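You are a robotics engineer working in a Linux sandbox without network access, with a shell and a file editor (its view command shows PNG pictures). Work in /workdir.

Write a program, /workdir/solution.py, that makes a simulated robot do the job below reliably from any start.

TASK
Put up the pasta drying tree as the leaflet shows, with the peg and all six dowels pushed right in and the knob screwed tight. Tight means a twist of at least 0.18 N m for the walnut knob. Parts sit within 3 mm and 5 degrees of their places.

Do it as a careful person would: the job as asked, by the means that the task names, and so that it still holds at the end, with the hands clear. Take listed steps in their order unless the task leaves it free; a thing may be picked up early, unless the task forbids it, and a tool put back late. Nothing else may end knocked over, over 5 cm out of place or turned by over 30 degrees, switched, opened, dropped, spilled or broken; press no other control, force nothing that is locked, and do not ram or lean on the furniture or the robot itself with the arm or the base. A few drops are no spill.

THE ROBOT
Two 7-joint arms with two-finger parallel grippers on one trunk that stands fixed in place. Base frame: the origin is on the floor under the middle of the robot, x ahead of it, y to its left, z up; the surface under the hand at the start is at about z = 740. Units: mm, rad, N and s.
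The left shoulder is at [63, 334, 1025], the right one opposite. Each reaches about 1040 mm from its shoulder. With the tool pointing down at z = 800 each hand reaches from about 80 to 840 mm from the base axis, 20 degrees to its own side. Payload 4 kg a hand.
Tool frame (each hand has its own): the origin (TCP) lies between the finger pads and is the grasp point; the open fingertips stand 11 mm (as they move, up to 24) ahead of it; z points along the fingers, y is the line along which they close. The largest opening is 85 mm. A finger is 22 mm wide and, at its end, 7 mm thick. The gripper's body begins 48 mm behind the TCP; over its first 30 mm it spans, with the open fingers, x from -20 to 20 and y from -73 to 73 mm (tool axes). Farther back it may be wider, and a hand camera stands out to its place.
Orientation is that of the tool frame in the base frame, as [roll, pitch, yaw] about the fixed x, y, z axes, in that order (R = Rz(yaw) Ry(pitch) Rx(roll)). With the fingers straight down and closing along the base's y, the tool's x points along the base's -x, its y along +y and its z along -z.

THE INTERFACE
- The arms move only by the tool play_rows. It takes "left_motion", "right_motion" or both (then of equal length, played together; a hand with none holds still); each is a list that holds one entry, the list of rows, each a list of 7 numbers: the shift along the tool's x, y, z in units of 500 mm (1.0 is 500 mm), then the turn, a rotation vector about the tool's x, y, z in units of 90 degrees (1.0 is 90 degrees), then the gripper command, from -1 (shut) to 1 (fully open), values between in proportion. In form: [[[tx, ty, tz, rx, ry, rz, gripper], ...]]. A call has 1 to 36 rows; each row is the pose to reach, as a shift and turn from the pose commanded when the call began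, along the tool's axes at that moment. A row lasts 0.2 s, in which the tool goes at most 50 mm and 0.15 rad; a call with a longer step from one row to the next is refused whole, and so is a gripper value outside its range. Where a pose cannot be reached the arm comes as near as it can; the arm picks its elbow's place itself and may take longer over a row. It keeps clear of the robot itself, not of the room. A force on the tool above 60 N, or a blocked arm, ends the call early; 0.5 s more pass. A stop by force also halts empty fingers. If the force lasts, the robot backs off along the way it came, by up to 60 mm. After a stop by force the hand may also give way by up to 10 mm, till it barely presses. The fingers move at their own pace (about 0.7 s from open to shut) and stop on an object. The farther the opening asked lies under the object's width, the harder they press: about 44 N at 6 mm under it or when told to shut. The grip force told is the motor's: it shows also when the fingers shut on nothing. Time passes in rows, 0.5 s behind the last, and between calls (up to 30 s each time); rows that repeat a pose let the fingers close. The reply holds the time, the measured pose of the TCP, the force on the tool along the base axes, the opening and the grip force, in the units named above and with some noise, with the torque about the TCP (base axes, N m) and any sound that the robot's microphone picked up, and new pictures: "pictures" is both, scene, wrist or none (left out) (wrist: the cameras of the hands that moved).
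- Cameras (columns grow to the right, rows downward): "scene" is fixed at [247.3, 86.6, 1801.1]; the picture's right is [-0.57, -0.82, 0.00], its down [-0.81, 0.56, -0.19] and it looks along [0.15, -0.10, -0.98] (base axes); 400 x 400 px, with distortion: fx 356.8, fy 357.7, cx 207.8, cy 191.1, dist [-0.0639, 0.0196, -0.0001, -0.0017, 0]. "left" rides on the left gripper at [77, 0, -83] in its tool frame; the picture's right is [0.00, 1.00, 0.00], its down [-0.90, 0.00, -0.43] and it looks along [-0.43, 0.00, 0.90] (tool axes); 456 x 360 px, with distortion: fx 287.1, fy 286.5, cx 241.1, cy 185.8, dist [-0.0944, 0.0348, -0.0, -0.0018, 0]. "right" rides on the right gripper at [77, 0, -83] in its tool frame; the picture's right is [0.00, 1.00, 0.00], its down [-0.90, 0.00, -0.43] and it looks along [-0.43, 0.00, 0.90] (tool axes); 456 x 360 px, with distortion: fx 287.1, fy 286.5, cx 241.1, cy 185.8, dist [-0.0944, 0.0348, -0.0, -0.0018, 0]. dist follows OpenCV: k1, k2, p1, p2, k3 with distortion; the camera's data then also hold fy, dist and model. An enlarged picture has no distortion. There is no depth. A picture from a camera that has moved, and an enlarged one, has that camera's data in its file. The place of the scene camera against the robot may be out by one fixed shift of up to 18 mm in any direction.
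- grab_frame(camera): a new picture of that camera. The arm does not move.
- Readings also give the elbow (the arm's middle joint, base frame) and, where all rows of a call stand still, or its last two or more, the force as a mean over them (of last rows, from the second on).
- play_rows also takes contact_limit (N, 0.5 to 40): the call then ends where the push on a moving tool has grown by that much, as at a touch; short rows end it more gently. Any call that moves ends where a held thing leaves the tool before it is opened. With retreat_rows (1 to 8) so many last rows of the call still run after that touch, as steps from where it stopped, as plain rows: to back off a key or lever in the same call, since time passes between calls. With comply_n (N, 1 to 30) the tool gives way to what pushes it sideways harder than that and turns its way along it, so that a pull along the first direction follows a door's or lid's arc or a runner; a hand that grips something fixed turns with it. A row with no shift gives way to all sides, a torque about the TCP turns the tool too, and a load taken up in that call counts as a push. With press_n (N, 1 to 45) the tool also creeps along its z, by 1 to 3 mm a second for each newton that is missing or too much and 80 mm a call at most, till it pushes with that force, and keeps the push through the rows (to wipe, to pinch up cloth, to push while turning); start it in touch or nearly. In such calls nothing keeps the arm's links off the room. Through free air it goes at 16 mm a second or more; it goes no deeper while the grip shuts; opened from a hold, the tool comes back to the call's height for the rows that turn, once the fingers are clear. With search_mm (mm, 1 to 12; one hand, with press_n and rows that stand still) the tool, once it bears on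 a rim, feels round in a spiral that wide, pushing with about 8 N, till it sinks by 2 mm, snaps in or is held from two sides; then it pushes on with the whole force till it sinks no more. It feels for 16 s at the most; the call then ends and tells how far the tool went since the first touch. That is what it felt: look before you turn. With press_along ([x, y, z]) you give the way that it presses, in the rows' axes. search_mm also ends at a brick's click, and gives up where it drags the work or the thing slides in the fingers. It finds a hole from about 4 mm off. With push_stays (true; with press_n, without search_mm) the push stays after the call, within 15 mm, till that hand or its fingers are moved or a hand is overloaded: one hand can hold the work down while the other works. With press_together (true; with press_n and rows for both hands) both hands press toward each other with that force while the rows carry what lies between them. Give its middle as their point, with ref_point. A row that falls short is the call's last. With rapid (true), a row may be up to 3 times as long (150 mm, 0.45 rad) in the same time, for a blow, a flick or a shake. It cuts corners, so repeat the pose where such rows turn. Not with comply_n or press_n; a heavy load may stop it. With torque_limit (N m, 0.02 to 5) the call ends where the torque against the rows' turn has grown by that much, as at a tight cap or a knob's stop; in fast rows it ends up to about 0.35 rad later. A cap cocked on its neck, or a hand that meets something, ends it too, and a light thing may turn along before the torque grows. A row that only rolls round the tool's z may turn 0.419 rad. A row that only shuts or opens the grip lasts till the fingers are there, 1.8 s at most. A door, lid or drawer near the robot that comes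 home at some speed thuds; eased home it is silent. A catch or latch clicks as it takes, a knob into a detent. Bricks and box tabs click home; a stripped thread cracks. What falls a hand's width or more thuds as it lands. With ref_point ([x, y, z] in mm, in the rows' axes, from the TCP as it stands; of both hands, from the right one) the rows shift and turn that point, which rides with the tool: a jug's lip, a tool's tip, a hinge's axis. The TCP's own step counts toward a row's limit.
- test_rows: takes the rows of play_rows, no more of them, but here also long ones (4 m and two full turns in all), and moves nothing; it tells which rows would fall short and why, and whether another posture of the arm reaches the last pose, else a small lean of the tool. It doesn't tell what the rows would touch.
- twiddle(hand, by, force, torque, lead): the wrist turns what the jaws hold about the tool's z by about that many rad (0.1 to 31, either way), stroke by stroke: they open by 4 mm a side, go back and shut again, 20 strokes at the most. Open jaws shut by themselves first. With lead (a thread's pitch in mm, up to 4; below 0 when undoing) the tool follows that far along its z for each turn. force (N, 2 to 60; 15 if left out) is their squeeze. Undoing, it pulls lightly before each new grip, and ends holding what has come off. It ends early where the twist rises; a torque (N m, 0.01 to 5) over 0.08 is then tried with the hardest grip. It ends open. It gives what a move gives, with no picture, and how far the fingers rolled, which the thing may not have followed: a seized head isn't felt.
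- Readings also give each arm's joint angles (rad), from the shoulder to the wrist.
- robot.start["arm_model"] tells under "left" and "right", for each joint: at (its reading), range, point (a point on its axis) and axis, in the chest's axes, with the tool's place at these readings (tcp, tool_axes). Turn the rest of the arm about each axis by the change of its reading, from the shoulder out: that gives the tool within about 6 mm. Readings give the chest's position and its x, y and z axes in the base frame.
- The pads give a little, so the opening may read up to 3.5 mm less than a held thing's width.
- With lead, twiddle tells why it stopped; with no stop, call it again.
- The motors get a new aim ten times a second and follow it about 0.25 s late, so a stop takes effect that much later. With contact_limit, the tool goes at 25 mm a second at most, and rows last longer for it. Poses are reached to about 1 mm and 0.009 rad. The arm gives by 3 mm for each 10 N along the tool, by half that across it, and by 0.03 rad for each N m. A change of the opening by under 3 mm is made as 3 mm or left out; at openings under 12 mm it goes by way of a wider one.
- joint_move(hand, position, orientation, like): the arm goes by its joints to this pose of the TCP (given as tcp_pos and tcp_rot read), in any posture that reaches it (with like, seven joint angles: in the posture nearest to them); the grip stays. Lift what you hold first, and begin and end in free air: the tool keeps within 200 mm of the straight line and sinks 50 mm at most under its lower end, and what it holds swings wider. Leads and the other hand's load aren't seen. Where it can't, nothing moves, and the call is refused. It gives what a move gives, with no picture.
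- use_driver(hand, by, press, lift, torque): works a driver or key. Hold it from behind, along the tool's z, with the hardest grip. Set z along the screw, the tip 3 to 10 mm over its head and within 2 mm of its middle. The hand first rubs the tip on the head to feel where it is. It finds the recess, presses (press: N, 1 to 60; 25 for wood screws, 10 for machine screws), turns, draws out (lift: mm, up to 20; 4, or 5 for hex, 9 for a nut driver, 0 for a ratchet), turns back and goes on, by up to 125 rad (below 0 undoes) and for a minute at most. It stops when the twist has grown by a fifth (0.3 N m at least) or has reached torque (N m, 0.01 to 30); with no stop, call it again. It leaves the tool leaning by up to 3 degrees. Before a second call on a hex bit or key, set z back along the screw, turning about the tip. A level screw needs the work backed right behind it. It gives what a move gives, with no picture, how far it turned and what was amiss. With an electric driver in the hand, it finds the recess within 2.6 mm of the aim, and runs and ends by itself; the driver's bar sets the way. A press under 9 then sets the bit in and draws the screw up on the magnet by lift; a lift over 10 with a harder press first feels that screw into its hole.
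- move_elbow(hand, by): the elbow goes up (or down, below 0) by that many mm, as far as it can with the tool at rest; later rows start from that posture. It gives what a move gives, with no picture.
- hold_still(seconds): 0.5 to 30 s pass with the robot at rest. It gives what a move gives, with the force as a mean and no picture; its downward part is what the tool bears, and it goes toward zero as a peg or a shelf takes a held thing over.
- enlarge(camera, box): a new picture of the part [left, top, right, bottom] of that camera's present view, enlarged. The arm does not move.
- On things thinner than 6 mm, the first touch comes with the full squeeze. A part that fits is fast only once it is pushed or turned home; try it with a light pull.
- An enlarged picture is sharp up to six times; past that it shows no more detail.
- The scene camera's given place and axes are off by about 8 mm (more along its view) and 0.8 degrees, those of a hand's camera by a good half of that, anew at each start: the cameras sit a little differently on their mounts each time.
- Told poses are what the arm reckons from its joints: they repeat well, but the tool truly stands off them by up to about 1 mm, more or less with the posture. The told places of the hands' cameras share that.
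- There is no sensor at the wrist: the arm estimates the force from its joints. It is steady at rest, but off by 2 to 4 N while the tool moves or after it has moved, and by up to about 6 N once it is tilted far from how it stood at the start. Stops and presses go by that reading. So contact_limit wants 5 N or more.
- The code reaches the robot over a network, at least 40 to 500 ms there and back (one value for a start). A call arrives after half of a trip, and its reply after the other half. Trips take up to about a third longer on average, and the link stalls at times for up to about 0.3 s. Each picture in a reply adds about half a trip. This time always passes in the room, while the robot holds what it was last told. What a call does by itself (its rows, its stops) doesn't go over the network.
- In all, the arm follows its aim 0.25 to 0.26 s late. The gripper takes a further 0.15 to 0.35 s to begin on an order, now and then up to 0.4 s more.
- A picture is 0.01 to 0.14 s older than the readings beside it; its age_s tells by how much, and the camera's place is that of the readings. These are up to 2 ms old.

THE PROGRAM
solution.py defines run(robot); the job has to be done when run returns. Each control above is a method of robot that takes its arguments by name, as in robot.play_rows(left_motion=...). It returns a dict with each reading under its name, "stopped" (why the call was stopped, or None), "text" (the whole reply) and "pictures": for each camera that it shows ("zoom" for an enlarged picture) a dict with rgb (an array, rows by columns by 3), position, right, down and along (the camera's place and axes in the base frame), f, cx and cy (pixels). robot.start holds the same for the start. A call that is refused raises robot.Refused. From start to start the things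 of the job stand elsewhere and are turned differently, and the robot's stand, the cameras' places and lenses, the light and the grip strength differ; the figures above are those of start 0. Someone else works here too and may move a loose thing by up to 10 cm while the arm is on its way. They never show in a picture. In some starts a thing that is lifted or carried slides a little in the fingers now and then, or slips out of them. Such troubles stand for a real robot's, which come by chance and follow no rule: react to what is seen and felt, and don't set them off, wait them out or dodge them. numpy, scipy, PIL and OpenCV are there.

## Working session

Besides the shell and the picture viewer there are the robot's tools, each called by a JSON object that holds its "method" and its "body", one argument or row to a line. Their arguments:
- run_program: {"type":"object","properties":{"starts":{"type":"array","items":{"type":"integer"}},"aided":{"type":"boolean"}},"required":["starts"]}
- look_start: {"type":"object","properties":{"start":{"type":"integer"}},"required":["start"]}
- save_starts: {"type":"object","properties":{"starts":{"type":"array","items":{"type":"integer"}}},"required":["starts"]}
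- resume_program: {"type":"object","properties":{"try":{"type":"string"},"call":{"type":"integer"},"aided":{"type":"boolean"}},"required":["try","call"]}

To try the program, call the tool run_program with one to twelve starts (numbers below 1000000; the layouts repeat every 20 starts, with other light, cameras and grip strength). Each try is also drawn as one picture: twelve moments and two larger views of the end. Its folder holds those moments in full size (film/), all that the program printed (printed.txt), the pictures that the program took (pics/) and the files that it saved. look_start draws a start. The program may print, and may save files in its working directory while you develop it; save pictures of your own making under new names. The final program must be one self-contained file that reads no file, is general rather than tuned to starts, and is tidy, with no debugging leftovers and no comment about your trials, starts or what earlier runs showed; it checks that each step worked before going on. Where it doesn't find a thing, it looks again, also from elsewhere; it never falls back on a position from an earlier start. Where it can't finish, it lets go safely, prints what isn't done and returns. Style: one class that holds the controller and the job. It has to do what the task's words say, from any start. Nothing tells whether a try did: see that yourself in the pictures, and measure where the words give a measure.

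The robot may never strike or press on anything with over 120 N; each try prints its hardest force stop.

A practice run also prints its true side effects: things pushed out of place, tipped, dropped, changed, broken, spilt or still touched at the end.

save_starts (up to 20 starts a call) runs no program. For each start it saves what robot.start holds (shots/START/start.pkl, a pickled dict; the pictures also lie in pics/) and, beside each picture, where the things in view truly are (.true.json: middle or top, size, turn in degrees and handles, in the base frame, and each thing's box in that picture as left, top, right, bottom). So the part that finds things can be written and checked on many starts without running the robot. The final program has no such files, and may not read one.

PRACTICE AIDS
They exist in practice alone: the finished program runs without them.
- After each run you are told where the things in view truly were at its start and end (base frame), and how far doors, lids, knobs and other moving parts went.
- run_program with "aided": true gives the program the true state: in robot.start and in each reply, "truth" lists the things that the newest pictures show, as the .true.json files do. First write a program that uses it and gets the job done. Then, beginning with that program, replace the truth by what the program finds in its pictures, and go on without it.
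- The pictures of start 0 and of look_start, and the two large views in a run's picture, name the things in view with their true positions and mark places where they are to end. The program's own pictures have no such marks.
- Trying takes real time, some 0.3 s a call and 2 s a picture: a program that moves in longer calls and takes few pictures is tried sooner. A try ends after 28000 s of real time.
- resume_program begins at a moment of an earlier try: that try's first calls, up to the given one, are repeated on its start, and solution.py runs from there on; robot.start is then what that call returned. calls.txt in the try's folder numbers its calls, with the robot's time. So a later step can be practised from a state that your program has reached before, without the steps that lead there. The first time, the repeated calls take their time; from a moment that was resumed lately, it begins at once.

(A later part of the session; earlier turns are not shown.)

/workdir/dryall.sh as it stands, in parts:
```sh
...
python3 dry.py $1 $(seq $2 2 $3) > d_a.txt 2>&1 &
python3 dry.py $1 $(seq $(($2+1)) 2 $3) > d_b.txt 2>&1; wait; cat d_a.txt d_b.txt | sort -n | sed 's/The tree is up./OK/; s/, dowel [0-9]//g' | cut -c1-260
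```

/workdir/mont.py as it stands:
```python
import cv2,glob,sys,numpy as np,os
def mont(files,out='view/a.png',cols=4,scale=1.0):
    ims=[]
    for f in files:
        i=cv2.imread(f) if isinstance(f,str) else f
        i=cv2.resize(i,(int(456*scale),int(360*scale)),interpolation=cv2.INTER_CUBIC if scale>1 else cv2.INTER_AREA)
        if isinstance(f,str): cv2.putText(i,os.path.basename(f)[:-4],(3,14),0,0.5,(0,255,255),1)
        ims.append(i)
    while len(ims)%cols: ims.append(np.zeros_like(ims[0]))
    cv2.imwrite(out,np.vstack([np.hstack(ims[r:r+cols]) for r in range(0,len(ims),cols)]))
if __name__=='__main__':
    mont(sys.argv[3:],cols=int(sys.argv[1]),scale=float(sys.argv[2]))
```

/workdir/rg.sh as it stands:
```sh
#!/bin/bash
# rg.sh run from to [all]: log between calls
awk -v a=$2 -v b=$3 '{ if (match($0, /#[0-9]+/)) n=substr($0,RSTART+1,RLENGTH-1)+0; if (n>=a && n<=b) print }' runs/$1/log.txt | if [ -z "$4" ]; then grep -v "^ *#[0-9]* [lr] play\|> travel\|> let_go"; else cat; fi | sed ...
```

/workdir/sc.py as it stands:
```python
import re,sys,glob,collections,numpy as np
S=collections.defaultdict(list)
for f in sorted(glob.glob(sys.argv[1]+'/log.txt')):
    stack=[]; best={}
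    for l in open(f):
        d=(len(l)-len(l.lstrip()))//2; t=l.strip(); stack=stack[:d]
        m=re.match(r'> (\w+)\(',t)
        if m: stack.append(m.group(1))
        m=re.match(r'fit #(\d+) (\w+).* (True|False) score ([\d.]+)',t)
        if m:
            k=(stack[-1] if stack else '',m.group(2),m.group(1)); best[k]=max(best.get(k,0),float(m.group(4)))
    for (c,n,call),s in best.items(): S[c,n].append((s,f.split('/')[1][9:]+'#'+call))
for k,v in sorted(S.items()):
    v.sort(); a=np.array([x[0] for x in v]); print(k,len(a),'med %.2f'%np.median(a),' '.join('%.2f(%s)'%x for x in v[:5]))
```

{"method": "run_program", "body": {
  "starts": [33,35,44,45,46,47,48,49,50,51,52,53]
}}

```text
start 33: the program ran to its end; ended at 2081 s after 852 calls; force stops 0; side effects: none; picture: runs/040_start33/film.png
truly, at the start (base frame, mm): marble foot middle [531.0, 109.0, 773.0], turned 75.0 degrees; beech post middle [570.0, -153.0, 751.0], turned -2.0 degrees; walnut peg middle [485.0, -45.0, 748.0], turned 108.0 degrees; walnut head middle [647.0, -104.0, 753.0], turned 180.0 degrees; beech dowel middle [528.0, 510.0, 761.0], turned 10.0 degrees; beech dowel middle [534.0, 477.0, 761.0], turned 10.0 degrees; beech dowel middle [540.0, 443.0, 761.0], turned 10.0 degrees; beech dowel middle [546.0, 410.0, 761.0], turned 10.0 degrees; beech dowel middle [552.0, 376.0, 761.0], turned 10.0 degrees; beech dowel middle [558.0, 343.0, 761.0], turned 10.0 degrees; walnut knob middle [628.0, -196.0, 754.0], turned 101.0 degrees; dowel rest middle [543.0, 426.0, 750.0], turned -80.0 degrees
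truly, at the end (base frame, mm): marble foot middle [457.0, 85.0, 773.0], turned 76.0 degrees; beech post middle [457.0, 84.0, 880.0], turned -104.0 degrees; walnut peg middle [464.0, 83.0, 787.0], turned 76.0 degrees; walnut head middle [457.0, 85.0, 969.0], turned -44.0 degrees; beech dowel middle [517.0, 145.0, 970.0], turned -135.0 degrees; beech dowel middle [539.0, 64.0, 969.0], turned 166.0 degrees; beech dowel middle [433.0, 166.0, 969.0], turned -74.0 degrees; beech dowel middle [480.0, 3.0, 970.0], turned 106.0 degrees; beech dowel middle [398.0, 23.0, 970.0], turned 47.0 degrees; beech dowel middle [374.0, 106.0, 970.0], turned -15.0 degrees; walnut knob middle [457.0, 85.0, 996.0], turned -143.0 degrees
calls 852 t 2080.9 tree ['foot', 'post', 'peg', 'head', 'knob', 'dowel 4', 'dowel 1', 'dowel 5', 'dowel 6', 'dowel 3', 'dowel 2']
Mishap: the post is not to be seen in the fingers. #90
Mishap: the knob has left the fingers. #265
Mishap: the dowel 3 has left the fingers. #623 #852

start 35: the program ran to its end; ended at 1588 s after 659 calls; force stops 0; side effects: none; picture: runs/040_start35/film.png
truly, at the start (base frame, mm): marble foot middle [636.0, -106.0, 773.0], turned -80.0 degrees; beech post middle [722.0, -359.0, 751.0], turned -25.0 degrees; walnut peg middle [501.0, -118.0, 748.0], turned -33.0 degrees; walnut head middle [458.0, -427.0, 753.0], turned -136.0 degrees; beech dowel middle [618.0, 258.0, 761.0], turned -16.0 degrees; beech dowel middle [609.0, 225.0, 761.0], turned -16.0 degrees; beech dowel middle [600.0, 192.0, 761.0], turned -16.0 degrees; beech dowel middle [591.0, 159.0, 761.0], turned -16.0 degrees; beech dowel middle [582.0, 126.0, 761.0], turned -16.0 degrees; beech dowel middle [572.0, 94.0,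 761.0], turned -16.0 degrees; walnut knob middle [430.0, -244.0, 754.0], turned 71.0 degrees; dowel rest middle [595.0, 175.0, 750.0], turned -106.0 degrees
truly, at the end (base frame, mm): marble foot middle [428.0, -3.0, 773.0], turned -103.0 degrees; beech post middle [428.0, -3.0, 880.0], turned -103.0 degrees; walnut peg middle [435.0, -5.0, 787.0], turned 76.0 degrees; walnut head middle [428.0, -3.0, 969.0], turned -164.0 degrees; beech dowel middle [403.0, 78.0, 970.0], turned -73.0 degrees; beech dowel middle [486.0, 59.0, 970.0], turned -133.0 degrees; beech dowel middle [510.0, -23.0, 970.0], turned 167.0 degrees; beech dowel middle [453.0, -85.0, 970.0], turned 107.0 degrees; beech dowel middle [370.0, -66.0, 968.0], turned 48.0 degrees; beech dowel middle [345.0, 16.0, 968.0], turned -13.0 degrees; walnut knob middle [428.0, -3.0, 996.0], turned -179.0 degrees
calls 659 t 1587.8 tree ['foot', 'post', 'peg', 'head', 'knob', 'dowel 6', 'dowel 3', 'dowel 4', 'dowel 1', 'dowel 5', 'dowel 2']

start 44: the program ran to its end; ended at 1332 s after 592 calls; force stops 0; side effects: none; picture: runs/040_start44/film.png
truly, at the start (base frame, mm): marble foot middle [549.0, 26.0, 773.0], turned 160.0 degrees; beech post middle [524.0, -268.0, 751.0], turned -12.0 degrees; walnut peg middle [337.0, -82.0, 748.0], turned 43.0 degrees; walnut head middle [331.0, 50.0, 753.0], turned -43.0 degrees; beech dowel middle [487.0, 436.0, 761.0], turned 18.0 degrees; beech dowel middle [497.0, 403.0, 761.0], turned 18.0 degrees; beech dowel middle [508.0, 371.0, 761.0], turned 18.0 degrees; beech dowel middle [519.0, 339.0, 761.0], turned 18.0 degrees; beech dowel middle [529.0, 307.0, 761.0], turned 18.0 degrees; beech dowel middle [540.0, 274.0,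 761.0], turned 18.0 degrees; walnut knob middle [651.0, -123.0, 754.0], turned 111.0 degrees; dowel rest middle [513.0, 355.0, 750.0], turned -72.0 degrees; leaflet middle [841.0, 88.0, 873.0], turned -101.0 degrees
truly, at the end (base frame, mm): marble foot middle [518.0, 10.0, 773.0], turned -104.0 degrees; beech post middle [518.0, 10.0, 880.0], turned -104.0 degrees; walnut peg middle [525.0, 8.0, 787.0], turned 77.0 degrees; walnut head middle [518.0, 10.0, 969.0], turned 76.0 degrees; beech dowel middle [495.0, 92.0, 969.0], turned 106.0 degrees; beech dowel middle [576.0, 72.0, 970.0], turned 47.0 degrees; beech dowel middle [601.0, -11.0, 970.0], turned -14.0 degrees; beech dowel middle [543.0, -71.0, 968.0], turned 107.0 degrees; beech dowel middle [460.0, -52.0, 969.0], turned 47.0 degrees; beech dowel middle [435.0, 29.0, 969.0], turned -13.0 degrees; walnut knob middle [518.0, 10.0, 996.0], turned 103.0 degrees; dowel rest middle [513.0, 356.0, 750.0], turned -72.0 degrees
calls 591 t 1331.6 tree ['foot', 'post', 'peg', 'head', 'knob', 'dowel 3', 'dowel 1', 'dowel 4', 'dowel 2', 'dowel 6', 'dowel 5']

start 45: the program ran to its end; ended at 1579 s after 624 calls; force stops 0; side effects: none; picture: runs/040_start45/film.png
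truly, at the start (base frame, mm): marble foot middle [517.0, -3.0, 773.0], turned 126.0 degrees; beech post middle [507.0, -325.0, 751.0], turned 3.0 degrees; walnut peg middle [406.0, -285.0, 748.0], turned 40.0 degrees; walnut head middle [343.0, 76.0, 753.0], turned -75.0 degrees; beech dowel middle [405.0, 332.0, 761.0], turned -13.0 degrees; beech dowel middle [398.0, 299.0, 761.0], turned -13.0 degrees; beech dowel middle [390.0, 266.0, 761.0], turned -13.0 degrees; beech dowel middle [382.0, 232.0, 761.0], turned -13.0 degrees; beech dowel middle [374.0, 199.0, 761.0], turned -13.0 degrees; beech dowel middle [366.0, 166.0, 761.0], turned -13.0 degrees; walnut knob middle [666.0, -338.0, 754.0], turned -67.0 degrees; dowel rest middle [386.0, 248.0, 750.0], turned -103.0 degrees; leaflet middle [847.0, -114.0, 873.0], turned -81.0 degrees
truly, at the end (base frame, mm): marble foot middle [500.0, -36.0, 773.0], turned -104.0 degrees; beech post middle [500.0, -36.0, 880.0], turned -104.0 degrees; walnut peg middle [507.0, -38.0, 787.0], turned 76.0 degrees; walnut head middle [500.0, -36.0, 969.0], turned 76.0 degrees; beech dowel middle [476.0, 45.0, 969.0], turned 107.0 degrees; beech dowel middle [559.0, 25.0, 969.0], turned 46.0 degrees; beech dowel middle [582.0, -58.0, 970.0], turned -15.0 degrees; beech dowel middle [526.0, -118.0, 969.0], turned -72.0 degrees; beech dowel middle [441.0, -98.0, 969.0], turned -134.0 degrees; beech dowel middle [418.0, -16.0, 969.0], turned 166.0 degrees; walnut knob middle [500.0, -36.0, 996.0], turned 28.0 degrees; dowel rest middle [386.0, 249.0, 750.0], turned -103.0 degrees
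calls 624 t 1579.4 tree ['foot', 'post', 'peg', 'head', 'knob', 'dowel 5', 'dowel 6', 'dowel 4', 'dowel 2', 'dowel 1', 'dowel 3']
Mishap: the post is not to be seen in the fingers. #95 #624

start 46: the program ran to its end; ended at 1691 s after 730 calls; force stops 0; side effects: none; picture: runs/040_start46/film.png
truly, at the start (base frame, mm): marble foot middle [698.0, -56.0, 773.0], turned 46.0 degrees; beech post middle [640.0, -306.0, 751.0], turned -1.0 degrees; walnut peg middle [458.0, -311.0, 748.0], turned -97.0 degrees; walnut head middle [485.0, -19.0, 753.0], turned -54.0 degrees; beech dowel middle [579.0, 328.0, 761.0], turned -30.0 degrees; beech dowel middle [562.0, 299.0, 761.0], turned -30.0 degrees; beech dowel middle [545.0, 269.0, 761.0], turned -30.0 degrees; beech dowel middle [528.0, 240.0, 761.0], turned -30.0 degrees; beech dowel middle [511.0, 210.0, 761.0], turned -30.0 degrees; beech dowel middle [494.0, 181.0, 761.0], turned -30.0 degrees; walnut knob middle [770.0, -274.0, 754.0], turned -166.0 degrees; dowel rest middle [536.0, 254.0, 750.0], turned -120.0 degrees
truly, at the end (base frame, mm): marble foot middle [486.0, -48.0, 773.0], turned 77.0 degrees; beech post middle [486.0, -48.0, 880.0], turned -103.0 degrees; walnut peg middle [493.0, -50.0, 787.0], turned 77.0 degrees; walnut head middle [486.0, -48.0, 969.0], turned -44.0 degrees; beech dowel middle [461.0, 33.0, 970.0], turned -73.0 degrees; beech dowel middle [545.0, 12.0, 969.0], turned -135.0 degrees; beech dowel middle [568.0, -68.0, 969.0], turned 167.0 degrees; beech dowel middle [510.0, -130.0, 970.0], turned 107.0 degrees; beech dowel middle [427.0, -110.0, 969.0], turned 47.0 degrees; beech dowel middle [403.0, -29.0, 969.0], turned 167.0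 degrees; walnut knob middle [486.0, -48.0, 996.0], turned -121.0 degrees
calls 729 t 1690.8 tree ['foot', 'post', 'peg', 'head', 'knob', 'dowel 4', 'dowel 2', 'dowel 1', 'dowel 3', 'dowel 6', 'dowel 5']
Mishap: the foot's cross hole does not look towards the right hand. #103 #729

start 47: the program ran to its end; ended at 1475 s after 553 calls; force stops 0; side effects: none; picture: runs/040_start47/film.png
truly, at the start (base frame, mm): marble foot middle [507.0, 45.0, 773.0], turned 124.0 degrees; beech post middle [582.0, -229.0, 751.0], turned -18.0 degrees; walnut peg middle [332.0, -193.0, 748.0], turned 178.0 degrees; walnut head middle [393.0, -125.0, 753.0], turned 175.0 degrees; beech dowel middle [601.0, 411.0, 761.0], turned -36.0 degrees; beech dowel middle [581.0, 384.0, 761.0], turned -36.0 degrees; beech dowel middle [561.0, 356.0, 761.0], turned -36.0 degrees; beech dowel middle [541.0, 329.0, 761.0], turned -36.0 degrees; beech dowel middle [521.0, 302.0, 761.0], turned -36.0 degrees; beech dowel middle [501.0, 274.0, 761.0], turned -36.0 degrees; walnut knob middle [404.0, -260.0, 754.0], turned -126.0 degrees; dowel rest middle [551.0, 342.0, 750.0], turned -126.0 degrees; leaflet middle [827.0, 80.0, 873.0], turned -94.0 degrees
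truly, at the end (base frame, mm): marble foot middle [505.0, 53.0, 773.0], turned -103.0 degrees; beech post middle [505.0, 53.0, 880.0], turned -103.0 degrees; walnut peg middle [512.0, 51.0, 787.0], turned 77.0 degrees; walnut head middle [505.0, 53.0, 969.0], turned -44.0 degrees; beech dowel middle [480.0, 134.0, 969.0], turned -72.0 degrees; beech dowel middle [564.0, 115.0, 969.0], turned -133.0 degrees; beech dowel middle [588.0, 33.0, 969.0], turned 166.0 degrees; beech dowel middle [530.0, -28.0, 969.0], turned 107.0 degrees; beech dowel middle [448.0, -9.0, 969.0], turned 48.0 degrees; beech dowel middle [422.0, 72.0, 969.0], turned -13.0 degrees; walnut knob middle [505.0, 53.0, 996.0], turned 157.0 degrees
calls 553 t 1474.8 tree ['foot', 'post', 'peg', 'head', 'knob', 'dowel 1', 'dowel 2', 'dowel 3', 'dowel 4', 'dowel 5', 'dowel 6']

start 48: the program ran to its end; ended at 1681 s after 636 calls; force stops 0; side effects: none; picture: runs/040_start48/film.png
truly, at the start (base frame, mm): marble foot middle [461.0, -31.0, 773.0], turned 129.0 degrees; beech post middle [587.0, -284.0, 751.0], turned -10.0 degrees; walnut peg middle [463.0, -177.0, 748.0], turned -90.0 degrees; walnut head middle [359.0, -387.0, 753.0], turned 56.0 degrees; beech dowel middle [457.0, 335.0, 761.0], turned 25.0 degrees; beech dowel middle [472.0, 304.0, 761.0], turned 25.0 degrees; beech dowel middle [486.0, 273.0, 761.0], turned 25.0 degrees; beech dowel middle [500.0, 242.0, 761.0], turned 25.0 degrees; beech dowel middle [514.0, 211.0, 761.0], turned 25.0 degrees; beech dowel middle [529.0, 180.0, 761.0], turned 25.0 degrees; walnut knob middle [477.0, -320.0, 754.0], turned -123.0 degrees; dowel rest middle [493.0, 257.0, 750.0], turned -65.0 degrees
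truly, at the end (base frame, mm): marble foot middle [463.0, -22.0, 773.0], turned -104.0 degrees; beech post middle [463.0, -22.0, 880.0], turned -105.0 degrees; walnut peg middle [470.0, -24.0, 787.0], turned 75.0 degrees; walnut head middle [463.0, -22.0, 969.0], turned -165.0 degrees; beech dowel middle [439.0, 60.0, 969.0], turned 106.0 degrees; beech dowel middle [522.0, 39.0, 968.0], turned 46.0 degrees; beech dowel middle [545.0, -43.0, 970.0], turned 166.0 degrees; beech dowel middle [485.0, -104.0, 970.0], turned 105.0 degrees; beech dowel middle [404.0, -83.0, 969.0], turned 46.0 degrees; beech dowel middle [380.0, -1.0, 968.0], turned -15.0 degrees; walnut knob middle [463.0, -22.0, 996.0], turned -7.0 degrees
calls 636 t 1680.3 tree ['foot', 'post', 'peg', 'head', 'knob', 'dowel 6', 'dowel 1', 'dowel 2', 'dowel 5', 'dowel 3', 'dowel 4']

start 49: the program ran to its end; ended at 1887 s after 786 calls; force stops 0; side effects: none; picture: runs/040_start49/film.png
truly, at the start (base frame, mm): marble foot middle [483.0, 67.0, 773.0], turned -111.0 degrees; beech post middle [612.0, -272.0, 751.0], turned 1.0 degrees; walnut peg middle [338.0, -9.0, 748.0], turned -42.0 degrees; walnut head middle [539.0, -298.0, 753.0], turned 153.0 degrees; beech dowel middle [478.0, 418.0, 761.0], turned 6.0 degrees; beech dowel middle [482.0, 384.0, 761.0], turned 6.0 degrees; beech dowel middle [485.0, 350.0, 761.0], turned 6.0 degrees; beech dowel middle [489.0, 317.0, 761.0], turned 6.0 degrees; beech dowel middle [493.0, 283.0, 761.0], turned 6.0 degrees; beech dowel middle [497.0, 249.0, 761.0], turned 6.0 degrees; walnut knob middle [539.0, -429.0, 754.0], turned -29.0 degrees; dowel rest middle [487.0, 333.0, 750.0], turned -84.0 degrees
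truly, at the end (base frame, mm): marble foot middle [478.0, 46.0, 773.0], turned -103.0 degrees; beech post middle [478.0, 46.0, 880.0], turned -103.0 degrees; walnut peg middle [485.0, 44.0, 787.0], turned 77.0 degrees; walnut head middle [478.0, 46.0, 969.0], turned 76.0 degrees; beech dowel middle [454.0, 128.0, 969.0], turned 107.0 degrees; beech dowel middle [537.0, 108.0, 970.0], turned 46.0 degrees; beech dowel middle [561.0, 26.0, 968.0], turned -14.0 degrees; beech dowel middle [502.0, -36.0, 969.0], turned -74.0 degrees; beech dowel middle [419.0, -16.0, 969.0], turned -134.0 degrees; beech dowel middle [395.0, 65.0, 967.0], turned 167.0 degrees; walnut knob middle [478.0, 46.0, 996.0], turned -69.0 degrees; dowel rest middle [487.0, 334.0, 750.0], turned -84.0 degrees
calls 786 t 1886.4 tree ['foot', 'post', 'peg', 'head', 'knob', 'dowel 1', 'dowel 2', 'dowel 3', 'dowel 5', 'dowel 4', 'dowel 6']
Mishap: the head is not where it was. #303
Mishap: the hands were stopped: stopped in row 6 (left hand): the arm was blocked; the commanded pose is now the measured one. #404 #786

start 50: the program ran to its end; ended at 1647 s after 661 calls; force stops 0; side effects: none; picture: runs/040_start50/film.png
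truly, at the start (base frame, mm): marble foot middle [484.0, 18.0, 773.0], turned -78.0 degrees; beech post middle [664.0, -264.0, 751.0], turned 9.0 degrees; walnut peg middle [572.0, -205.0, 748.0], turned -124.0 degrees; walnut head middle [388.0, -232.0, 753.0], turned 42.0 degrees; beech dowel middle [466.0, 357.0, 761.0], turned -3.0 degrees; beech dowel middle [464.0, 323.0, 761.0], turned -3.0 degrees; beech dowel middle [462.0, 289.0, 761.0], turned -3.0 degrees; beech dowel middle [460.0, 255.0, 761.0], turned -3.0 degrees; beech dowel middle [458.0, 221.0, 761.0], turned -3.0 degrees; beech dowel middle [456.0, 187.0, 761.0], turned -3.0 degrees; walnut knob middle [567.0, -373.0, 754.0], turned 71.0 degrees; dowel rest middle [461.0, 271.0, 750.0], turned -93.0 degrees
truly, at the end (base frame, mm): marble foot middle [453.0, -67.0, 773.0], turned -105.0 degrees; beech post middle [453.0, -67.0, 880.0], turned -105.0 degrees; walnut peg middle [460.0, -68.0, 787.0], turned 74.0 degrees; walnut head middle [453.0, -66.0, 969.0], turned 75.0 degrees; beech dowel middle [429.0, 15.0, 970.0], turned 107.0 degrees; beech dowel middle [512.0, -5.0, 970.0], turned 47.0 degrees; beech dowel middle [535.0, -88.0, 969.0], turned -15.0 degrees; beech dowel middle [475.0, -149.0, 969.0], turned -75.0 degrees; beech dowel middle [393.0, -127.0, 969.0], turned -135.0 degrees; beech dowel middle [371.0, -46.0, 969.0], turned 166.0 degrees; walnut knob middle [453.0, -67.0, 996.0], turned -104.0 degrees; dowel rest middle [461.0, 272.0, 750.0], turned -93.0 degrees
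calls 661 t 1646.9 tree ['foot', 'post', 'peg', 'head', 'knob', 'dowel 6', 'dowel 1', 'dowel 5', 'dowel 3', 'dowel 4', 'dowel 2']
Mishap: the foot is not where it was seen. #30
Mishap: the knob has left the fingers. #216 #661

start 51: the program ran to its end; ended at 1267 s after 503 calls; force stops 0; side effects: none; picture: runs/040_start51/film.png
truly, at the start (base frame, mm): marble foot middle [500.0, -39.0, 773.0], turned 36.0 degrees; beech post middle [517.0, -282.0, 751.0], turned -13.0 degrees; walnut peg middle [315.0, -171.0, 748.0], turned 131.0 degrees; walnut head middle [421.0, -462.0, 753.0], turned -82.0 degrees; beech dowel middle [464.0, 297.0, 761.0], turned 32.0 degrees; beech dowel middle [482.0, 268.0, 761.0], turned 32.0 degrees; beech dowel middle [500.0, 239.0, 761.0], turned 32.0 degrees; beech dowel middle [518.0, 210.0, 761.0], turned 32.0 degrees; beech dowel middle [536.0, 181.0, 761.0], turned 32.0 degrees; beech dowel middle [554.0, 152.0, 761.0], turned 32.0 degrees; walnut knob middle [365.0, -317.0, 754.0], turned -31.0 degrees; dowel rest middle [509.0, 224.0, 750.0], turned -58.0 degrees; leaflet middle [829.0, 36.0, 873.0], turned -94.0 degrees
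truly, at the end (base frame, mm): marble foot middle [503.0, -30.0, 773.0], turned 77.0 degrees; beech post middle [503.0, -30.0, 880.0], turned -103.0 degrees; walnut peg middle [510.0, -32.0, 787.0], turned 77.0 degrees; walnut head middle [503.0, -30.0, 969.0], turned -44.0 degrees; beech dowel middle [480.0, 51.0, 970.0], turned 106.0 degrees; beech dowel middle [561.0, 31.0, 970.0], turned 47.0 degrees; beech dowel middle [585.0, -51.0, 969.0], turned -14.0 degrees; beech dowel middle [526.0, -112.0, 970.0], turned 105.0 degrees; beech dowel middle [445.0, -92.0, 970.0], turned 47.0 degrees; beech dowel middle [420.0, -9.0, 970.0], turned -15.0 degrees; walnut knob middle [503.0, -30.0, 996.0], turned 112.0 degrees
calls 503 t 1266.5 tree ['foot', 'post', 'peg', 'head', 'knob', 'dowel 5', 'dowel 2', 'dowel 1', 'dowel 4', 'dowel 6', 'dowel 3']

start 52: the program ran to its end; ended at 1642 s after 677 calls; force stops 0; side effects: none; picture: runs/040_start52/film.png
truly, at the start (base frame, mm): marble foot middle [414.0, -72.0, 773.0], turned -136.0 degrees; beech post middle [535.0, -367.0, 751.0], turned -14.0 degrees; walnut peg middle [379.0, -285.0, 748.0], turned 6.0 degrees; walnut head middle [607.0, -93.0, 753.0], turned 42.0 degrees; beech dowel middle [536.0, 302.0, 761.0], turned -31.0 degrees; beech dowel middle [518.0, 273.0, 761.0], turned -31.0 degrees; beech dowel middle [501.0, 244.0, 761.0], turned -31.0 degrees; beech dowel middle [483.0, 214.0, 761.0], turned -31.0 degrees; beech dowel middle [466.0, 185.0, 761.0], turned -31.0 degrees; beech dowel middle [448.0, 156.0, 761.0], turned -31.0 degrees; walnut knob middle [452.0, -235.0, 754.0], turned 67.0 degrees; dowel rest middle [492.0, 228.0, 750.0], turned -121.0 degrees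; leaflet middle [809.0, -73.0, 873.0], turned -80.0 degrees
truly, at the end (base frame, mm): marble foot middle [414.0, -62.0, 773.0], turned -103.0 degrees; beech post middle [414.0, -62.0, 880.0], turned -103.0 degrees; walnut peg middle [421.0, -64.0, 787.0], turned 76.0 degrees; walnut head middle [414.0, -62.0, 969.0], turned -164.0 degrees; beech dowel middle [390.0, 19.0, 970.0], turned -73.0 degrees; beech dowel middle [473.0, -1.0, 969.0], turned -134.0 degrees; beech dowel middle [497.0, -82.0, 969.0], turned -13.0 degrees; beech dowel middle [439.0, -144.0, 969.0], turned -73.0 degrees; beech dowel middle [356.0, -125.0, 969.0], turned -132.0 degrees; beech dowel middle [331.0, -42.0, 967.0], turned 166.0 degrees; walnut knob middle [414.0, -62.0, 996.0], turned 35.0 degrees
calls 677 t 1641.7 tree ['foot', 'post', 'peg', 'head', 'knob', 'dowel 6', 'dowel 2', 'dowel 1', 'dowel 3', 'dowel 5', 'dowel 4']

start 53: the program ran to its end; ended at 1576 s after 684 calls; force stops 0; side effects: none; picture: runs/040_start53/film.png
truly, at the start (base frame, mm): marble foot middle [531.0, 109.0, 773.0], turned 75.0 degrees; beech post middle [570.0, -153.0, 751.0], turned -2.0 degrees; walnut peg middle [485.0, -45.0, 748.0], turned 108.0 degrees; walnut head middle [647.0, -104.0, 753.0], turned 180.0 degrees; beech dowel middle [528.0, 510.0, 761.0], turned 10.0 degrees; beech dowel middle [534.0, 477.0, 761.0], turned 10.0 degrees; beech dowel middle [540.0, 443.0, 761.0], turned 10.0 degrees; beech dowel middle [546.0, 410.0, 761.0], turned 10.0 degrees; beech dowel middle [552.0, 376.0, 761.0], turned 10.0 degrees; beech dowel middle [558.0, 343.0, 761.0], turned 10.0 degrees; walnut knob middle [628.0, -197.0, 754.0], turned 101.0 degrees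; dowel rest middle [543.0, 426.0, 750.0], turned -80.0 degrees
truly, at the end (base frame, mm): marble foot middle [447.0, 78.0, 773.0], turned 78.0 degrees; beech post middle [447.0, 77.0, 880.0], turned -103.0 degrees; walnut peg middle [454.0, 76.0, 787.0], turned 78.0 degrees; walnut head middle [447.0, 78.0, 969.0], turned -105.0 degrees; beech dowel middle [424.0, 160.0, 969.0], turned -74.0 degrees; beech dowel middle [507.0, 138.0, 970.0], turned -135.0 degrees; beech dowel middle [529.0, 56.0, 969.0], turned 165.0 degrees; beech dowel middle [470.0, -4.0, 970.0], turned 106.0 degrees; beech dowel middle [388.0, 16.0, 969.0], turned 47.0 degrees; beech dowel middle [365.0, 100.0, 967.0], turned -15.0 degrees; walnut knob middle [447.0, 77.0, 996.0], turned 179.0 degrees
calls 684 t 1575.5 tree ['foot', 'post', 'peg', 'head', 'knob', 'dowel 2', 'dowel 1', 'dowel 3', 'dowel 4', 'dowel 6', 'dowel 5']
Mishap: the hands were stopped: stopped in row 6 (left hand): the arm was blocked; the commanded pose is now the measured one. #260 #684
```

```bash
cd /workdir; W=210 ./rg.sh 040_start53 240 262 all | head -70; echo ------; W=210 ./rg.sh 040_start49 385 406 all | head -70
```

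```text
#240 l play [416.5, 222.5, 1019.4] F[0.2, -0.5, 1.1] T[0.18, 0.34, 0.19] op 25.5/0 
> finish_dowel() #240
fit #242 head True score 0.65 at [452.8  86.6 968.7] moved [-1.3  5.1 -0.4] rot [-0.3 -0.1  0.3]
fit #242 dowel 2 True score 0.91 at [431.  169.2 967.6] moved [ 0.1  0.5 -0.6] rot [-0.6 -0.2 -0.3]
depth dowel 2 18.5
> push_by_end(..) #242
> dowel_end(..) #242
#243 l play [460.7, 234.1, 1018.7] F[-0.9, -1.2, 2.8] T[0.5, 0.35, 0.24] op 25.5/0 
#246 l play [372.4, 211.1, 1019.1] F[0.8, -0.1, 1.6] T[0.2, 0.62, 0.11] op 25.5/0 
fit #248 dowel 2 True score 0.96 at [431.  169.2 968.1] moved [0.  0.  0.5] rot [ 0.4  0.1 -0.1]
#249 l play [372.8, 211.1, 1019.3] F[0.6, 0.0, 1.6] T[0.15, 0.61, 0.12] op 0.0/25 
> travel(left, [402.3 278.8 982.2]) #249
#252 l play [407.5, 261.4, 982.6] F[-1.1, 1.1, 2.2] T[0.35, 0.57, 0.01] op 0.0/20 {'contact_limit': 6.0} TOUCH
#253 l play [407.6, 260.5, 983.5] F[-2.0, 8.0, 2.0] T[0.34, 0.66, -0.07] op 0.0/20 {'press_n': 7.0, 'press_together': 1.0, 'ref_point': [0.0, 0.0, 0.0]}
squeeze 7 span 235.4 L [407.6 260.5 983.5] R [470.1  33.5 979.3] FL [-2.  8.  2.] FR [ 2.5 -6.1  1. ]
depth dowel 2 18.5
> squeeze_in(.., 18.515510171700484, 21, 45) #253
#254 l play [409.7, 259.5, 983.3] F[-7.0, 19.5, 1.7] T[0.62, 0.39, 0.12] op 0.0/20 {'press_n': 21.0, 'press_together': 1.0, 'ref_point': [0.0, 0.0, 0.0]}
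squeeze 21 span 235.3 L [409.7 259.5 983.3] R [472.2  32.7 979.6] FL [-7.  19.5  1.7] FR [  3.7 -20.3   3.4]
#255 l play [408.4, 259.0, 983.4] F[-8.0, 24.3, 1.3] T[0.61, 0.32, 0.18] op 0.0/20 {'press_n': 25.0, 'press_together': 1.0, 'ref_point': [0.0, 0.0, 0.0]}
squeeze 25 span 235.3 L [408.4 259.  983.4] R [472.   32.5 979.6] FL [-8.  24.3  1.3] FR [  5.3 -24.5   4.1]
#256 l play [409.2, 258.5, 983.8] F[-9.1, 29.5, 2.9] T[0.58, 0.32, 0.15] op 0.0/20 {'press_n': 29.0, 'press_together': 1.0, 'ref_point': [0.0, 0.0, 0.0]}
squeeze 29 span 235.2 L [409.2 258.5 983.8] R [471.8  31.8 979.4] FL [-9.1 29.5  2.9] FR [  6.7 -27.6   4.3]
#257 l play [408.5, 258.0, 983.5] F[-11.4, 34.0, 4.5] T[0.73, 0.25, 0.22] op 0.0/20 {'press_n': 33.0, 'press_together': 1.0, 'ref_point': [0.0, 0.0, 0.0]}
squeeze 33 span 235.1 L [408.5 258.  983.5] R [470.5  31.2 978.9] FL [-11.4  34.    4.5] FR [  7.5 -31.6   3.8]
#258 l play [407.6, 255.9, 983.3] F[-12.4, 32.6, 5.2] T[0.74, 0.38, 0.24] op 0.0/20 {'press_n': 37.0, 'press_together': 1.0, 'ref_point': [0.0, 0.0, 0.0]}
squeeze 37 span 231.6 L [407.6 255.9 983.3] R [469.7  32.8 977.2] FL [-12.4  32.6   5.2] FR [  5.5 -34.1   0.4]
#259 l play [407.9, 257.1, 979.6] F[-12.6, 33.6, 3.6] T[0.73, 0.45, 0.23] op 0.0/20 {'press_n': 41.0, 'press_together': 1.0, 'ref_point': [0.0, 0.0, 0.0]}
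squeeze 41 span 230.3 L [407.9 257.1 979.6] R [471.6  35.8 978.7] FL [-12.6  33.6   3.6] FR [  7.9 -38.3   2.7]
#260 l play [408.3, 262.8, 973.8] F[-1.6, 0.8, 1.1] T[0.1, 0.04, 0.14] op 0.0/24 {'press_n': 45.0, 'press_together': 1.0, 'ref_point': [0.0, 0.0, 0.0]} stops so far: 1 the arm was blocked; the commanded pose is
!! the hands were stopped: the arm was blocked; the commanded pose is now the measured one
Mishap: the hands were stopped: the arm was blocked; the commanded pose is now the measured one. #260
> take_stock() #260
> free_hands() #260
#261 r play [472.3, 38.7, 981.3] F[3.3, -4.1, -2.4] T[0.13, 0.22, 0.19] op 31.5/0  stops so far: 1
#262 r play [479.9, -11.2, 1020.8] F[-0.1, 2.1, -1.0] T[0.02, 0.19, 0.0] op 30.8/0 {'contact_limit': 25.0} stops so far: 1
------
fit #387 head True score 0.75 at [474.2  42.6 969.3] moved [-0.3  2.7  0. ] rot [-0.2 -0.   0. ]
fit #387 dowel 1 True score 0.87 at [460.7 131.3 968.8] moved [-0.4 -4.1  4.9] rot [3.9 0.6 1. ]
depth dowel 1 14.3
> push_by_end(..) #387
> dowel_end(..) #387
#388 l play [497.2, 195.3, 1020.4] F[1.4, -1.8, -1.7] T[0.16, 0.28, -0.2] op 25.9/0 
#391 l play [408.0, 183.0, 1020.3] F[1.2, -0.8, -1.4] T[0.1, 0.27, -0.11] op 25.9/0 
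fit #393 dowel 1 True score 0.96 at [460.7 131.3 969.1] moved [-0.  -0.   0.4] rot [ 0.3  0.  -0. ]
#394 l play [408.2, 182.9, 1020.3] F[1.0, -0.8, -1.4] T[0.1, 0.28, -0.09] op 0.0/29 
> travel(left, [443.8 243.3 983.8]) #394
#397 l play [447.3, 221.6, 984.4] F[0.9, -0.2, -1.5] T[0.1, 0.22, -0.18] op 0.0/26 {'contact_limit': 6.0} TOUCH
#398 l play [448.0, 221.0, 984.4] F[0.0, 8.0, -1.5] T[0.12, 0.29, -0.21] op 0.0/26 {'press_n': 7.0, 'press_together': 1.0, 'ref_point': [0.0, 0.0, 0.0]}
squeeze 7 span 235.9 L [448.  221.  984.4] R [483.8 -12.2 979.5] FL [ 0.   8.  -1.5] FR [-0.7 -6.8 -1.6]
depth dowel 1 14.3
> squeeze_in(.., 14.326894913258542, 21, 45) #398
#399 l play [450.9, 220.6, 983.9] F[-2.5, 21.5, 0.5] T[0.57, 0.16, -0.05] op 0.0/26 {'press_n': 21.0, 'press_together': 1.0, 'ref_point': [0.0, 0.0, 0.0]}
squeeze 21 span 235.1 L [450.9 220.6 983.9] R [486.1 -11.9 979.6] FL [-2.5 21.5  0.5] FR [ -1.1 -21.    1.6]
#400 l play [449.5, 220.3, 983.9] F[-2.6, 24.9, -0.5] T[0.72, 0.18, -0.05] op 0.0/26 {'press_n': 25.0, 'press_together': 1.0, 'ref_point': [0.0, 0.0, 0.0]}
squeeze 25 span 235.1 L [449.5 220.3 983.9] R [485.6 -12.  979.7] FL [-2.6 24.9 -0.5] FR [  0.5 -25.7   2.5]
#401 l play [448.7, 219.0, 984.9] F[-3.2, 29.1, 1.2] T[0.84, 0.22, -0.07] op 0.0/27 {'press_n': 29.0, 'press_together': 1.0, 'ref_point': [0.0, 0.0, 0.0]}
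squeeze 29 span 234.7 L [448.7 219.  984.9] R [484.6 -12.9 979.4] FL [-3.2 29.1  1.2] FR [  1.2 -28.2   2.4]
#402 l play [448.7, 219.5, 984.3] F[-5.0, 33.9, 1.5] T[0.79, 0.1, 0.05] op 0.0/26 {'press_n': 33.0, 'press_together': 1.0, 'ref_point': [0.0, 0.0, 0.0]}
squeeze 33 span 234.7 L [448.7 219.5 984.3] R [484.7 -12.4 979.5] FL [-5.  33.9  1.5] FR [  1.2 -32.    3.4]
#403 l play [447.9, 222.3, 979.2] F[-3.0, 33.2, 1.2] T[0.86, 0.29, -0.08] op 0.0/26 {'press_n': 37.0, 'press_together': 1.0, 'ref_point': [0.0, 0.0, 0.0]}
squeeze 37 span 234.1 L [447.9 222.3 979.2] R [483.6  -9.1 980.1] FL [-3.  33.2  1.2] FR [  0.8 -33.5   3.2]
#404 l play [449.0, 227.9, 974.7] F[1.1, 0.4, 1.0] T[0.0, 0.27, 0.07] op 0.0/29 {'press_n': 41.0, 'press_together': 1.0, 'ref_point': [0.0, 0.0, 0.0]} stops so far: 1 the arm was blocked; the commanded pose is 
!! the hands were stopped: the arm was blocked; the commanded pose is now the measured one
Mishap: the hands were stopped: the arm was blocked; the commanded pose is now the measured one. #404
> take_stock() #404
> free_hands() #404
#405 r play [485.4, -8.2, 981.4] F[-0.2, -0.4, -2.7] T[0.34, -0.19, 0.23] op 26.8/0  stops so far: 1
#406 r play [486.1, -54.9, 1021.8] F[-1.5, 3.3, -1.8] T[0.1, -0.05, 0.36] op 27.2/0 {'contact_limit': 25.0} stops so far: 1
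```

```bash
cd /workdir && W=190 ./rg.sh 040_start49 285 304 all | head -50; echo ------; W=190 ./rg.sh 040_start33 76 92 all | head -40; echo -----; W=190 ./rg.sh 040_start45 82 97 all | head -40; grep -c refused runs/040_*/log.txt
```

```text
fit #287 head True score 0.44 at [482.1  51.2 968.9] moved [-1.1  5.7 -0. ] rot [-0.   0.  -0.2]
fit #287 dowel 1 True score 0.73 at [458.  142.7 967.4] moved [-0.   1.1  6.7] rot [ 5.5  1.5 -0.3]
depth dowel 1 9.4
> push_by_end(..) #287
> dowel_end(..) #287
#288 l play [486.4, 202.5, 1019.8] F[0.9, -2.7, -0.6] T[0.13, 0.21, -0.02] op 25.9/0 
#291 l play [399.8, 179.1, 1019.7] F[3.1, -1.6, -0.1] T[0.31, 0.55, -0.26] op 25.9/0 
fit #293 dowel 1 True score 0.89 at [457.8 143.2 960.1] moved [-0.1  0.5 -7.3] rot [-6.6 -1.8  0.3]
#294 l play [400.0, 179.0, 1019.9] F[3.2, -1.7, -0.1] T[0.34, 0.56, -0.25] op 0.0/29 
> travel(left, [428.7 252.  964.3]) #294
#297 l play [432.4, 240.5, 964.4] F[2.3, -0.6, 0.6] T[0.26, 0.41, -0.21] op 0.0/29 {'contact_limit': 6.0} TOUCH
#298 l play [434.7, 228.4, 984.1] F[-0.3, -0.4, -1.3] T[-0.09, 0.21, 0.07] op 0.0/29 {'press_n': 7.0, 'press_together': 1.0, 'ref_point': [0.0, 0.0, 0.0]}
squeeze 7 span 224.6 L [434.7 228.4 984.1] R [494.8  12.  982.6] FL [-0.3 -0.4 -1.3] FR [ 0.  -4.2  3.4]
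#299 l play [431.8, 242.5, 984.3] F[3.1, -1.4, -0.5] T[0.24, 0.45, -0.26] op 0.0/29 
#300 l play [431.5, 243.2, 984.2] F[2.3, -2.0, -0.3] T[0.35, 0.35, -0.22] op 25.9/0 
> travel(left, [ 442.5  196.8 1019.8]) #300
fit #303 head False score 0.36 at [482.1  51.2 968.9] moved [0. 0. 0.] rot [ 0. -0. -0.]
!! the head is not where it was
Mishap: the head is not where it was. #303
> take_stock() #303
> free_hands() #303
#304 r play [494.7, 10.0, 980.4] F[-2.7, -2.9, -3.1] T[0.14, -0.01, 0.28] op 31.7/1 
------
fit #78 post True score 0.91 at [ 570.4 -152.5  751.3] moved [-7.6 -5.   0.3] rot [-0.   0.  -0.6]
fit #78 post True score 0.92 at [ 570.4 -153.   751.7] moved [-0.  -0.5  0.5] rot [ 0.  0. -0.]
#79 r play [570.7, -149.6, 812.4] F[-0.5, -0.7, -0.8] T[0.36, -0.21, 0.04] op 46.8/0 
#80 r play [570.6, -149.7, 767.3] F[-0.8, -1.3, -0.2] T[0.36, -0.08, -0.15] op 46.8/0 {'contact_limit': 8.0}
fit #82 post True score 0.92 at [ 570.3 -153.4  751.7] moved [-0.3 -0.4 -0.1] rot [-0.   0.   0.1]
#83 r play [570.6, -149.7, 767.6] F[-0.8, -1.3, 0.0] T[0.34, -0.08, -0.15] op 25.2/34 
#84 r play [570.8, -149.6, 798.0] F[-0.8, -1.2, -1.1] T[0.26, -0.17, -0.07] op 25.2/35 
> travel(right, [461.3  66.8 941.3]) #84
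> push_in(.., (6, 12, 18), 38.5) #87
> line_up(..) #87
#88 r play [461.4, 66.8, 926.2] F[-0.5, -2.3, -0.1] T[0.28, -0.15, -0.21] op 25.2/35 
fit #90 post True score 0.45 at [454.8  81.1 929.5] moved [-0.7  0.9 -0.7] rot [0.5 0.3 0. ]
fit #90 post False score 0.46 at [454.8  81.1 929.5] moved [0. 0. 0.] rot [0. 0. 0.]
!! the post is not to be seen in the fingers
Mishap: the post is not to be seen in the fingers. #90
> take_stock() #90
> free_hands() #90
> travel(left, [ 290.  420. 1130.]) #90
> put_down(right, [574.4 -39.5 751.6], 75) #90
> travel(right, [ 570.6 -149.7  842.6]) #90
-----
fit #83 post True score 0.89 at [ 507.1 -325.1  751.4] moved [ 6.  -4.   0.4] rot [0.  0.  0.4]
fit #83 post True score 0.90 at [ 507.1 -325.2  751.7] moved [-0.  -0.1  0.3] rot [0. 0. 0.]
#84 r play [506.9, -321.3, 812.3] F[-1.8, 0.9, 0.1] T[0.0, -0.1, -0.09] op 46.8/0 
#85 r play [507.1, -322.6, 767.3] F[-0.6, 0.7, 0.6] T[0.05, -0.14, 0.0] op 46.8/0 {'contact_limit': 8.0}
fit #87 post True score 0.91 at [ 507.3 -325.5  751.6] moved [ 0.1 -0.2 -0.2] rot [-0.  0.  0.]
#88 r play [507.1, -322.5, 767.5] F[-0.7, 0.8, 0.8] T[0.04, -0.14, 0.0] op 25.2/44 
#89 r play [507.1, -321.9, 797.4] F[-0.5, 0.6, -0.3] T[-0.05, -0.18, -0.13] op 25.2/45 
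> travel(right, [505.9 -54.7 942. ]) #89
> push_in(.., (6, 12, 18), 38.5) #92
> line_up(..) #92
#93 r play [506.0, -54.2, 926.8] F[-1.0, 1.6, -0.4] T[0.04, -0.14, 0.15] op 25.2/45 
fit #95 post True score 0.46 at [498.6 -39.6 928.5] moved [-0.7  0.8 -1. ] rot [0.2 0.2 0. ]
fit #95 post False score 0.51 at [498.6 -39.6 928.5] moved [0. 0. 0.] rot [ 0.  0. -0.]
!! the post is not to be seen in the fingers
Mishap: the post is not to be seen in the fingers. #95
> take_stock() #95
> free_hands() #95
> travel(left, [ 290.  420. 1130.]) #95
> put_down(right, [ 501.8 -211.6  751.6], 75) #95
> travel(right, [ 507.1 -322.5  842.5]) #95
runs/040_start33/log.txt:0
runs/040_start35/log.txt:0
runs/040_start44/log.txt:1
runs/040_start45/log.txt:0
runs/040_start46/log.txt:1
runs/040_start47/log.txt:0
runs/040_start48/log.txt:0
runs/040_start49/log.txt:0
runs/040_start50/log.txt:0
runs/040_start51/log.txt:0
runs/040_start52/log.txt:0
runs/040_start53/log.txt:0
```

```bash
cd /workdir && python3 mont.py 2 0.8 runs/040_start33/o090.jpg runs/040_start45/o095.jpg runs/040_start49/o303.jpg runs/040_start49/o287.jpg
```

```text
(no output)
```

View /workdir/view/a.png

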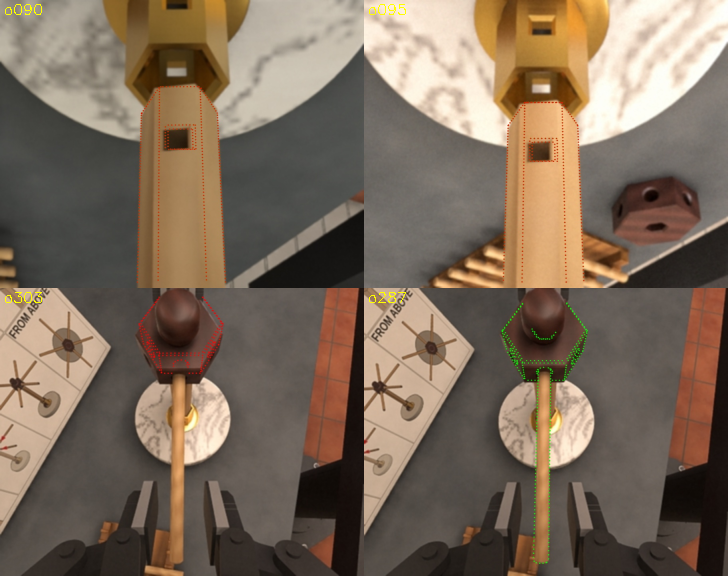

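```bash
cd /workdir && python3 sc.py 'runs/0[34]*' | cut -c1-200; grep -h "Mishap" runs/03[3-9]*/log.txt runs/040*/log.txt | sed 's/#[0-9]*//; s/dowel [0-9]/dowel/' | cut -c1-110 | sort | uniq -c | sort -rn
```

```text
('', 'foot') 20 med 0.91 0.57(13#119) 0.84(1#166) 0.86(1#239) 0.86(1#317) 0.86(1#320)
('', 'head') 5 med 0.77 0.19(20#538) 0.74(20#647) 0.77(25#558) 0.87(13#155) 0.88(13#158)
('', 'peg') 1 med 0.62 0.62(13#119)
('', 'post') 21 med 0.80 0.49(10#241) 0.49(10#91) 0.50(4#184) 0.51(1#93) 0.51(10#235)
('brace', 'head') 374 med 0.84 0.70(43#374) 0.72(35#597) 0.74(28#284) 0.74(28#383) 0.74(33#607)
('dowel_end', 'dowel') 204 med 0.94 0.27(29#322) 0.73(31#510) 0.74(24#482) 0.89(49#293) 0.90(25#441)
('finish_dowel', 'dowel') 530 med 0.90 0.25(22#524) 0.43(29#316) 0.45(26#324) 0.52(29#377) 0.58(24#476)
('finish_dowel', 'head') 531 med 0.70 0.36(49#303) 0.44(49#287) 0.45(49#271) 0.51(43#409) 0.52(43#281)
('fit_knob', 'head') 50 med 0.82 0.68(28#268) 0.69(35#189) 0.70(31#166) 0.72(38#217) 0.73(45#287)
('fit_knob', 'knob') 50 med 0.77 0.64(39#203) 0.64(43#242) 0.66(3#492) 0.66(38#217) 0.67(16#464)
('hold_post', 'foot') 57 med 0.88 0.16(35#157) 0.19(10#262) 0.83(13#106) 0.83(42#92) 0.83(43#169)
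('let_go', 'head') 5 med 0.83 0.83(2#413) 0.83(8#465) 0.83(9#513) 0.84(12#543) 0.85(21#276)
('let_go', 'knob') 5 med 0.78 0.77(9#513) 0.78(2#413) 0.78(21#276) 0.81(12#543) 0.82(8#465)
('line_up', 'dowel') 355 med 0.90 0.44(29#307) 0.75(26#507) 0.76(43#503) 0.78(14#974) 0.78(21#315)
('line_up', 'foot') 149 med 0.90 0.66(34#103) 0.67(29#159) 0.67(41#174) 0.67(45#215) 0.68(20#124)
('line_up', 'head') 479 med 0.81 0.67(3#354) 0.67(31#131) 0.67(33#241) 0.67(33#381) 0.68(33#244)
('line_up', 'knob') 59 med 0.81 0.62(6#662) 0.63(43#231) 0.64(33#381) 0.71(31#155) 0.71(52#249)
('line_up', 'peg') 61 med 0.63 0.50(38#147) 0.52(31#101) 0.53(43#175) 0.54(45#215) 0.55(3#265)
('line_up', 'post') 155 med 0.82 0.46(33#90) 0.51(45#95) 0.64(1#232) 0.66(3#354) 0.67(45#249)
('peg_depth', 'foot') 62 med 0.86 0.19(31#582) 0.78(31#118) 0.79(31#117) 0.81(28#218) 0.81(43#192)
('peg_depth', 'peg') 61 med 0.76 0.40(25#675) 0.44(52#135) 0.56(22#109) 0.56(22#109) 0.56(24#677)
('pick', 'dowel') 825 med 0.91 0.31(16#1030) 0.32(16#1180) 0.33(16#1068) 0.33(3#1124) 0.35(3#1189)
('pick', 'foot') 124 med 0.93 0.14(25#42) 0.17(46#59) 0.22(25#47) 0.88(1#44) 0.88(43#99)
('pick', 'head') 216 med 0.79 0.07(29#154) 0.08(29#159) 0.08(33#224) 0.09(20#150) 0.09(20#155)
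('pick', 'knob') 238 med 0.69 0.02(9#116) 0.11(42#156) 0.18(44#166) 0.42(33#312) 0.44(16#392)
('pick', 'peg') 235 med 0.78 0.15(7#555) 0.24(5#201) 0.25(5#185) 0.26(5#209) 0.27(5#193)
('pick', 'post') 223 med 0.93 0.03(8#72) 0.17(19#72) 0.28(4#147) 0.66(1#298) 0.70(1#294)
('push_in', 'foot') 131 med 0.82 0.71(33#202) 0.72(42#109) 0.73(28#203) 0.73(28#206) 0.73(33#205)
('push_in', 'head') 60 med 0.80 0.65(31#136) 0.66(3#359) 0.69(48#161) 0.70(32#231) 0.72(31#137)
('push_in', 'peg') 68 med 0.58 0.46(31#106) 0.48(31#107) 0.50(33#213) 0.51(26#156) 0.51(43#180)
('push_in', 'post') 123 med 0.78 0.61(3#359) 0.63(31#136) 0.63(45#254) 0.66(31#72) 0.66(43#212)
('travel', 'foot') 6 med 0.90 0.87(0#216) 0.89(15#236) 0.89(40#117) 0.90(28#186) 0.91(20#117)
('turn_tree', 'head') 321 med 0.75 0.19(24#358) 0.59(31#596) 0.61(31#445) 0.61(32#495) 0.62(31#379)
     21 Mishap: the dowel has left the fingers. 
     14 Mishap: the post has left the fingers. 
     14 Mishap: the knob has left the fingers. 
     11 Mishap: the head has left the fingers. 
     10 Mishap: there is no way to grip the dowel. 
     10 Mishap: the peg has left the fingers. 
      7 Mishap: the right hand was stopped on its way: stopped (right hand): the force on the tool passed its limit at
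      4 Mishap: 1.0470588235294116 is not a number from -1 to 1. 
      3 Mishap: the peg is not to be seen. 
      3 Mishap: the hands were stopped: stopped in row 6 (right hand): the arm was blocked; the commanded pose is now 
      3 Mishap: the foot is not where it was seen. 
      3 Mishap: the foot has left the fingers. 
      2 Mishap: the post is not to be seen in the fingers. 
      2 Mishap: the head is not where it was. 
      2 Mishap: the hands were stopped: stopped in row 6 (left hand): the arm was blocked; the commanded pose is now t
      2 Mishap: the foot's cross hole does not look towards the right hand. 
      2 Mishap: the dowel does not go right in. 
      1 Mishap: there is no way to grip the peg. 
      1 Mishap: the head could not be taken. 
      1 Mishap: the foot is not where it was. 
      1 Mishap: the dowel is not where it was. 
```

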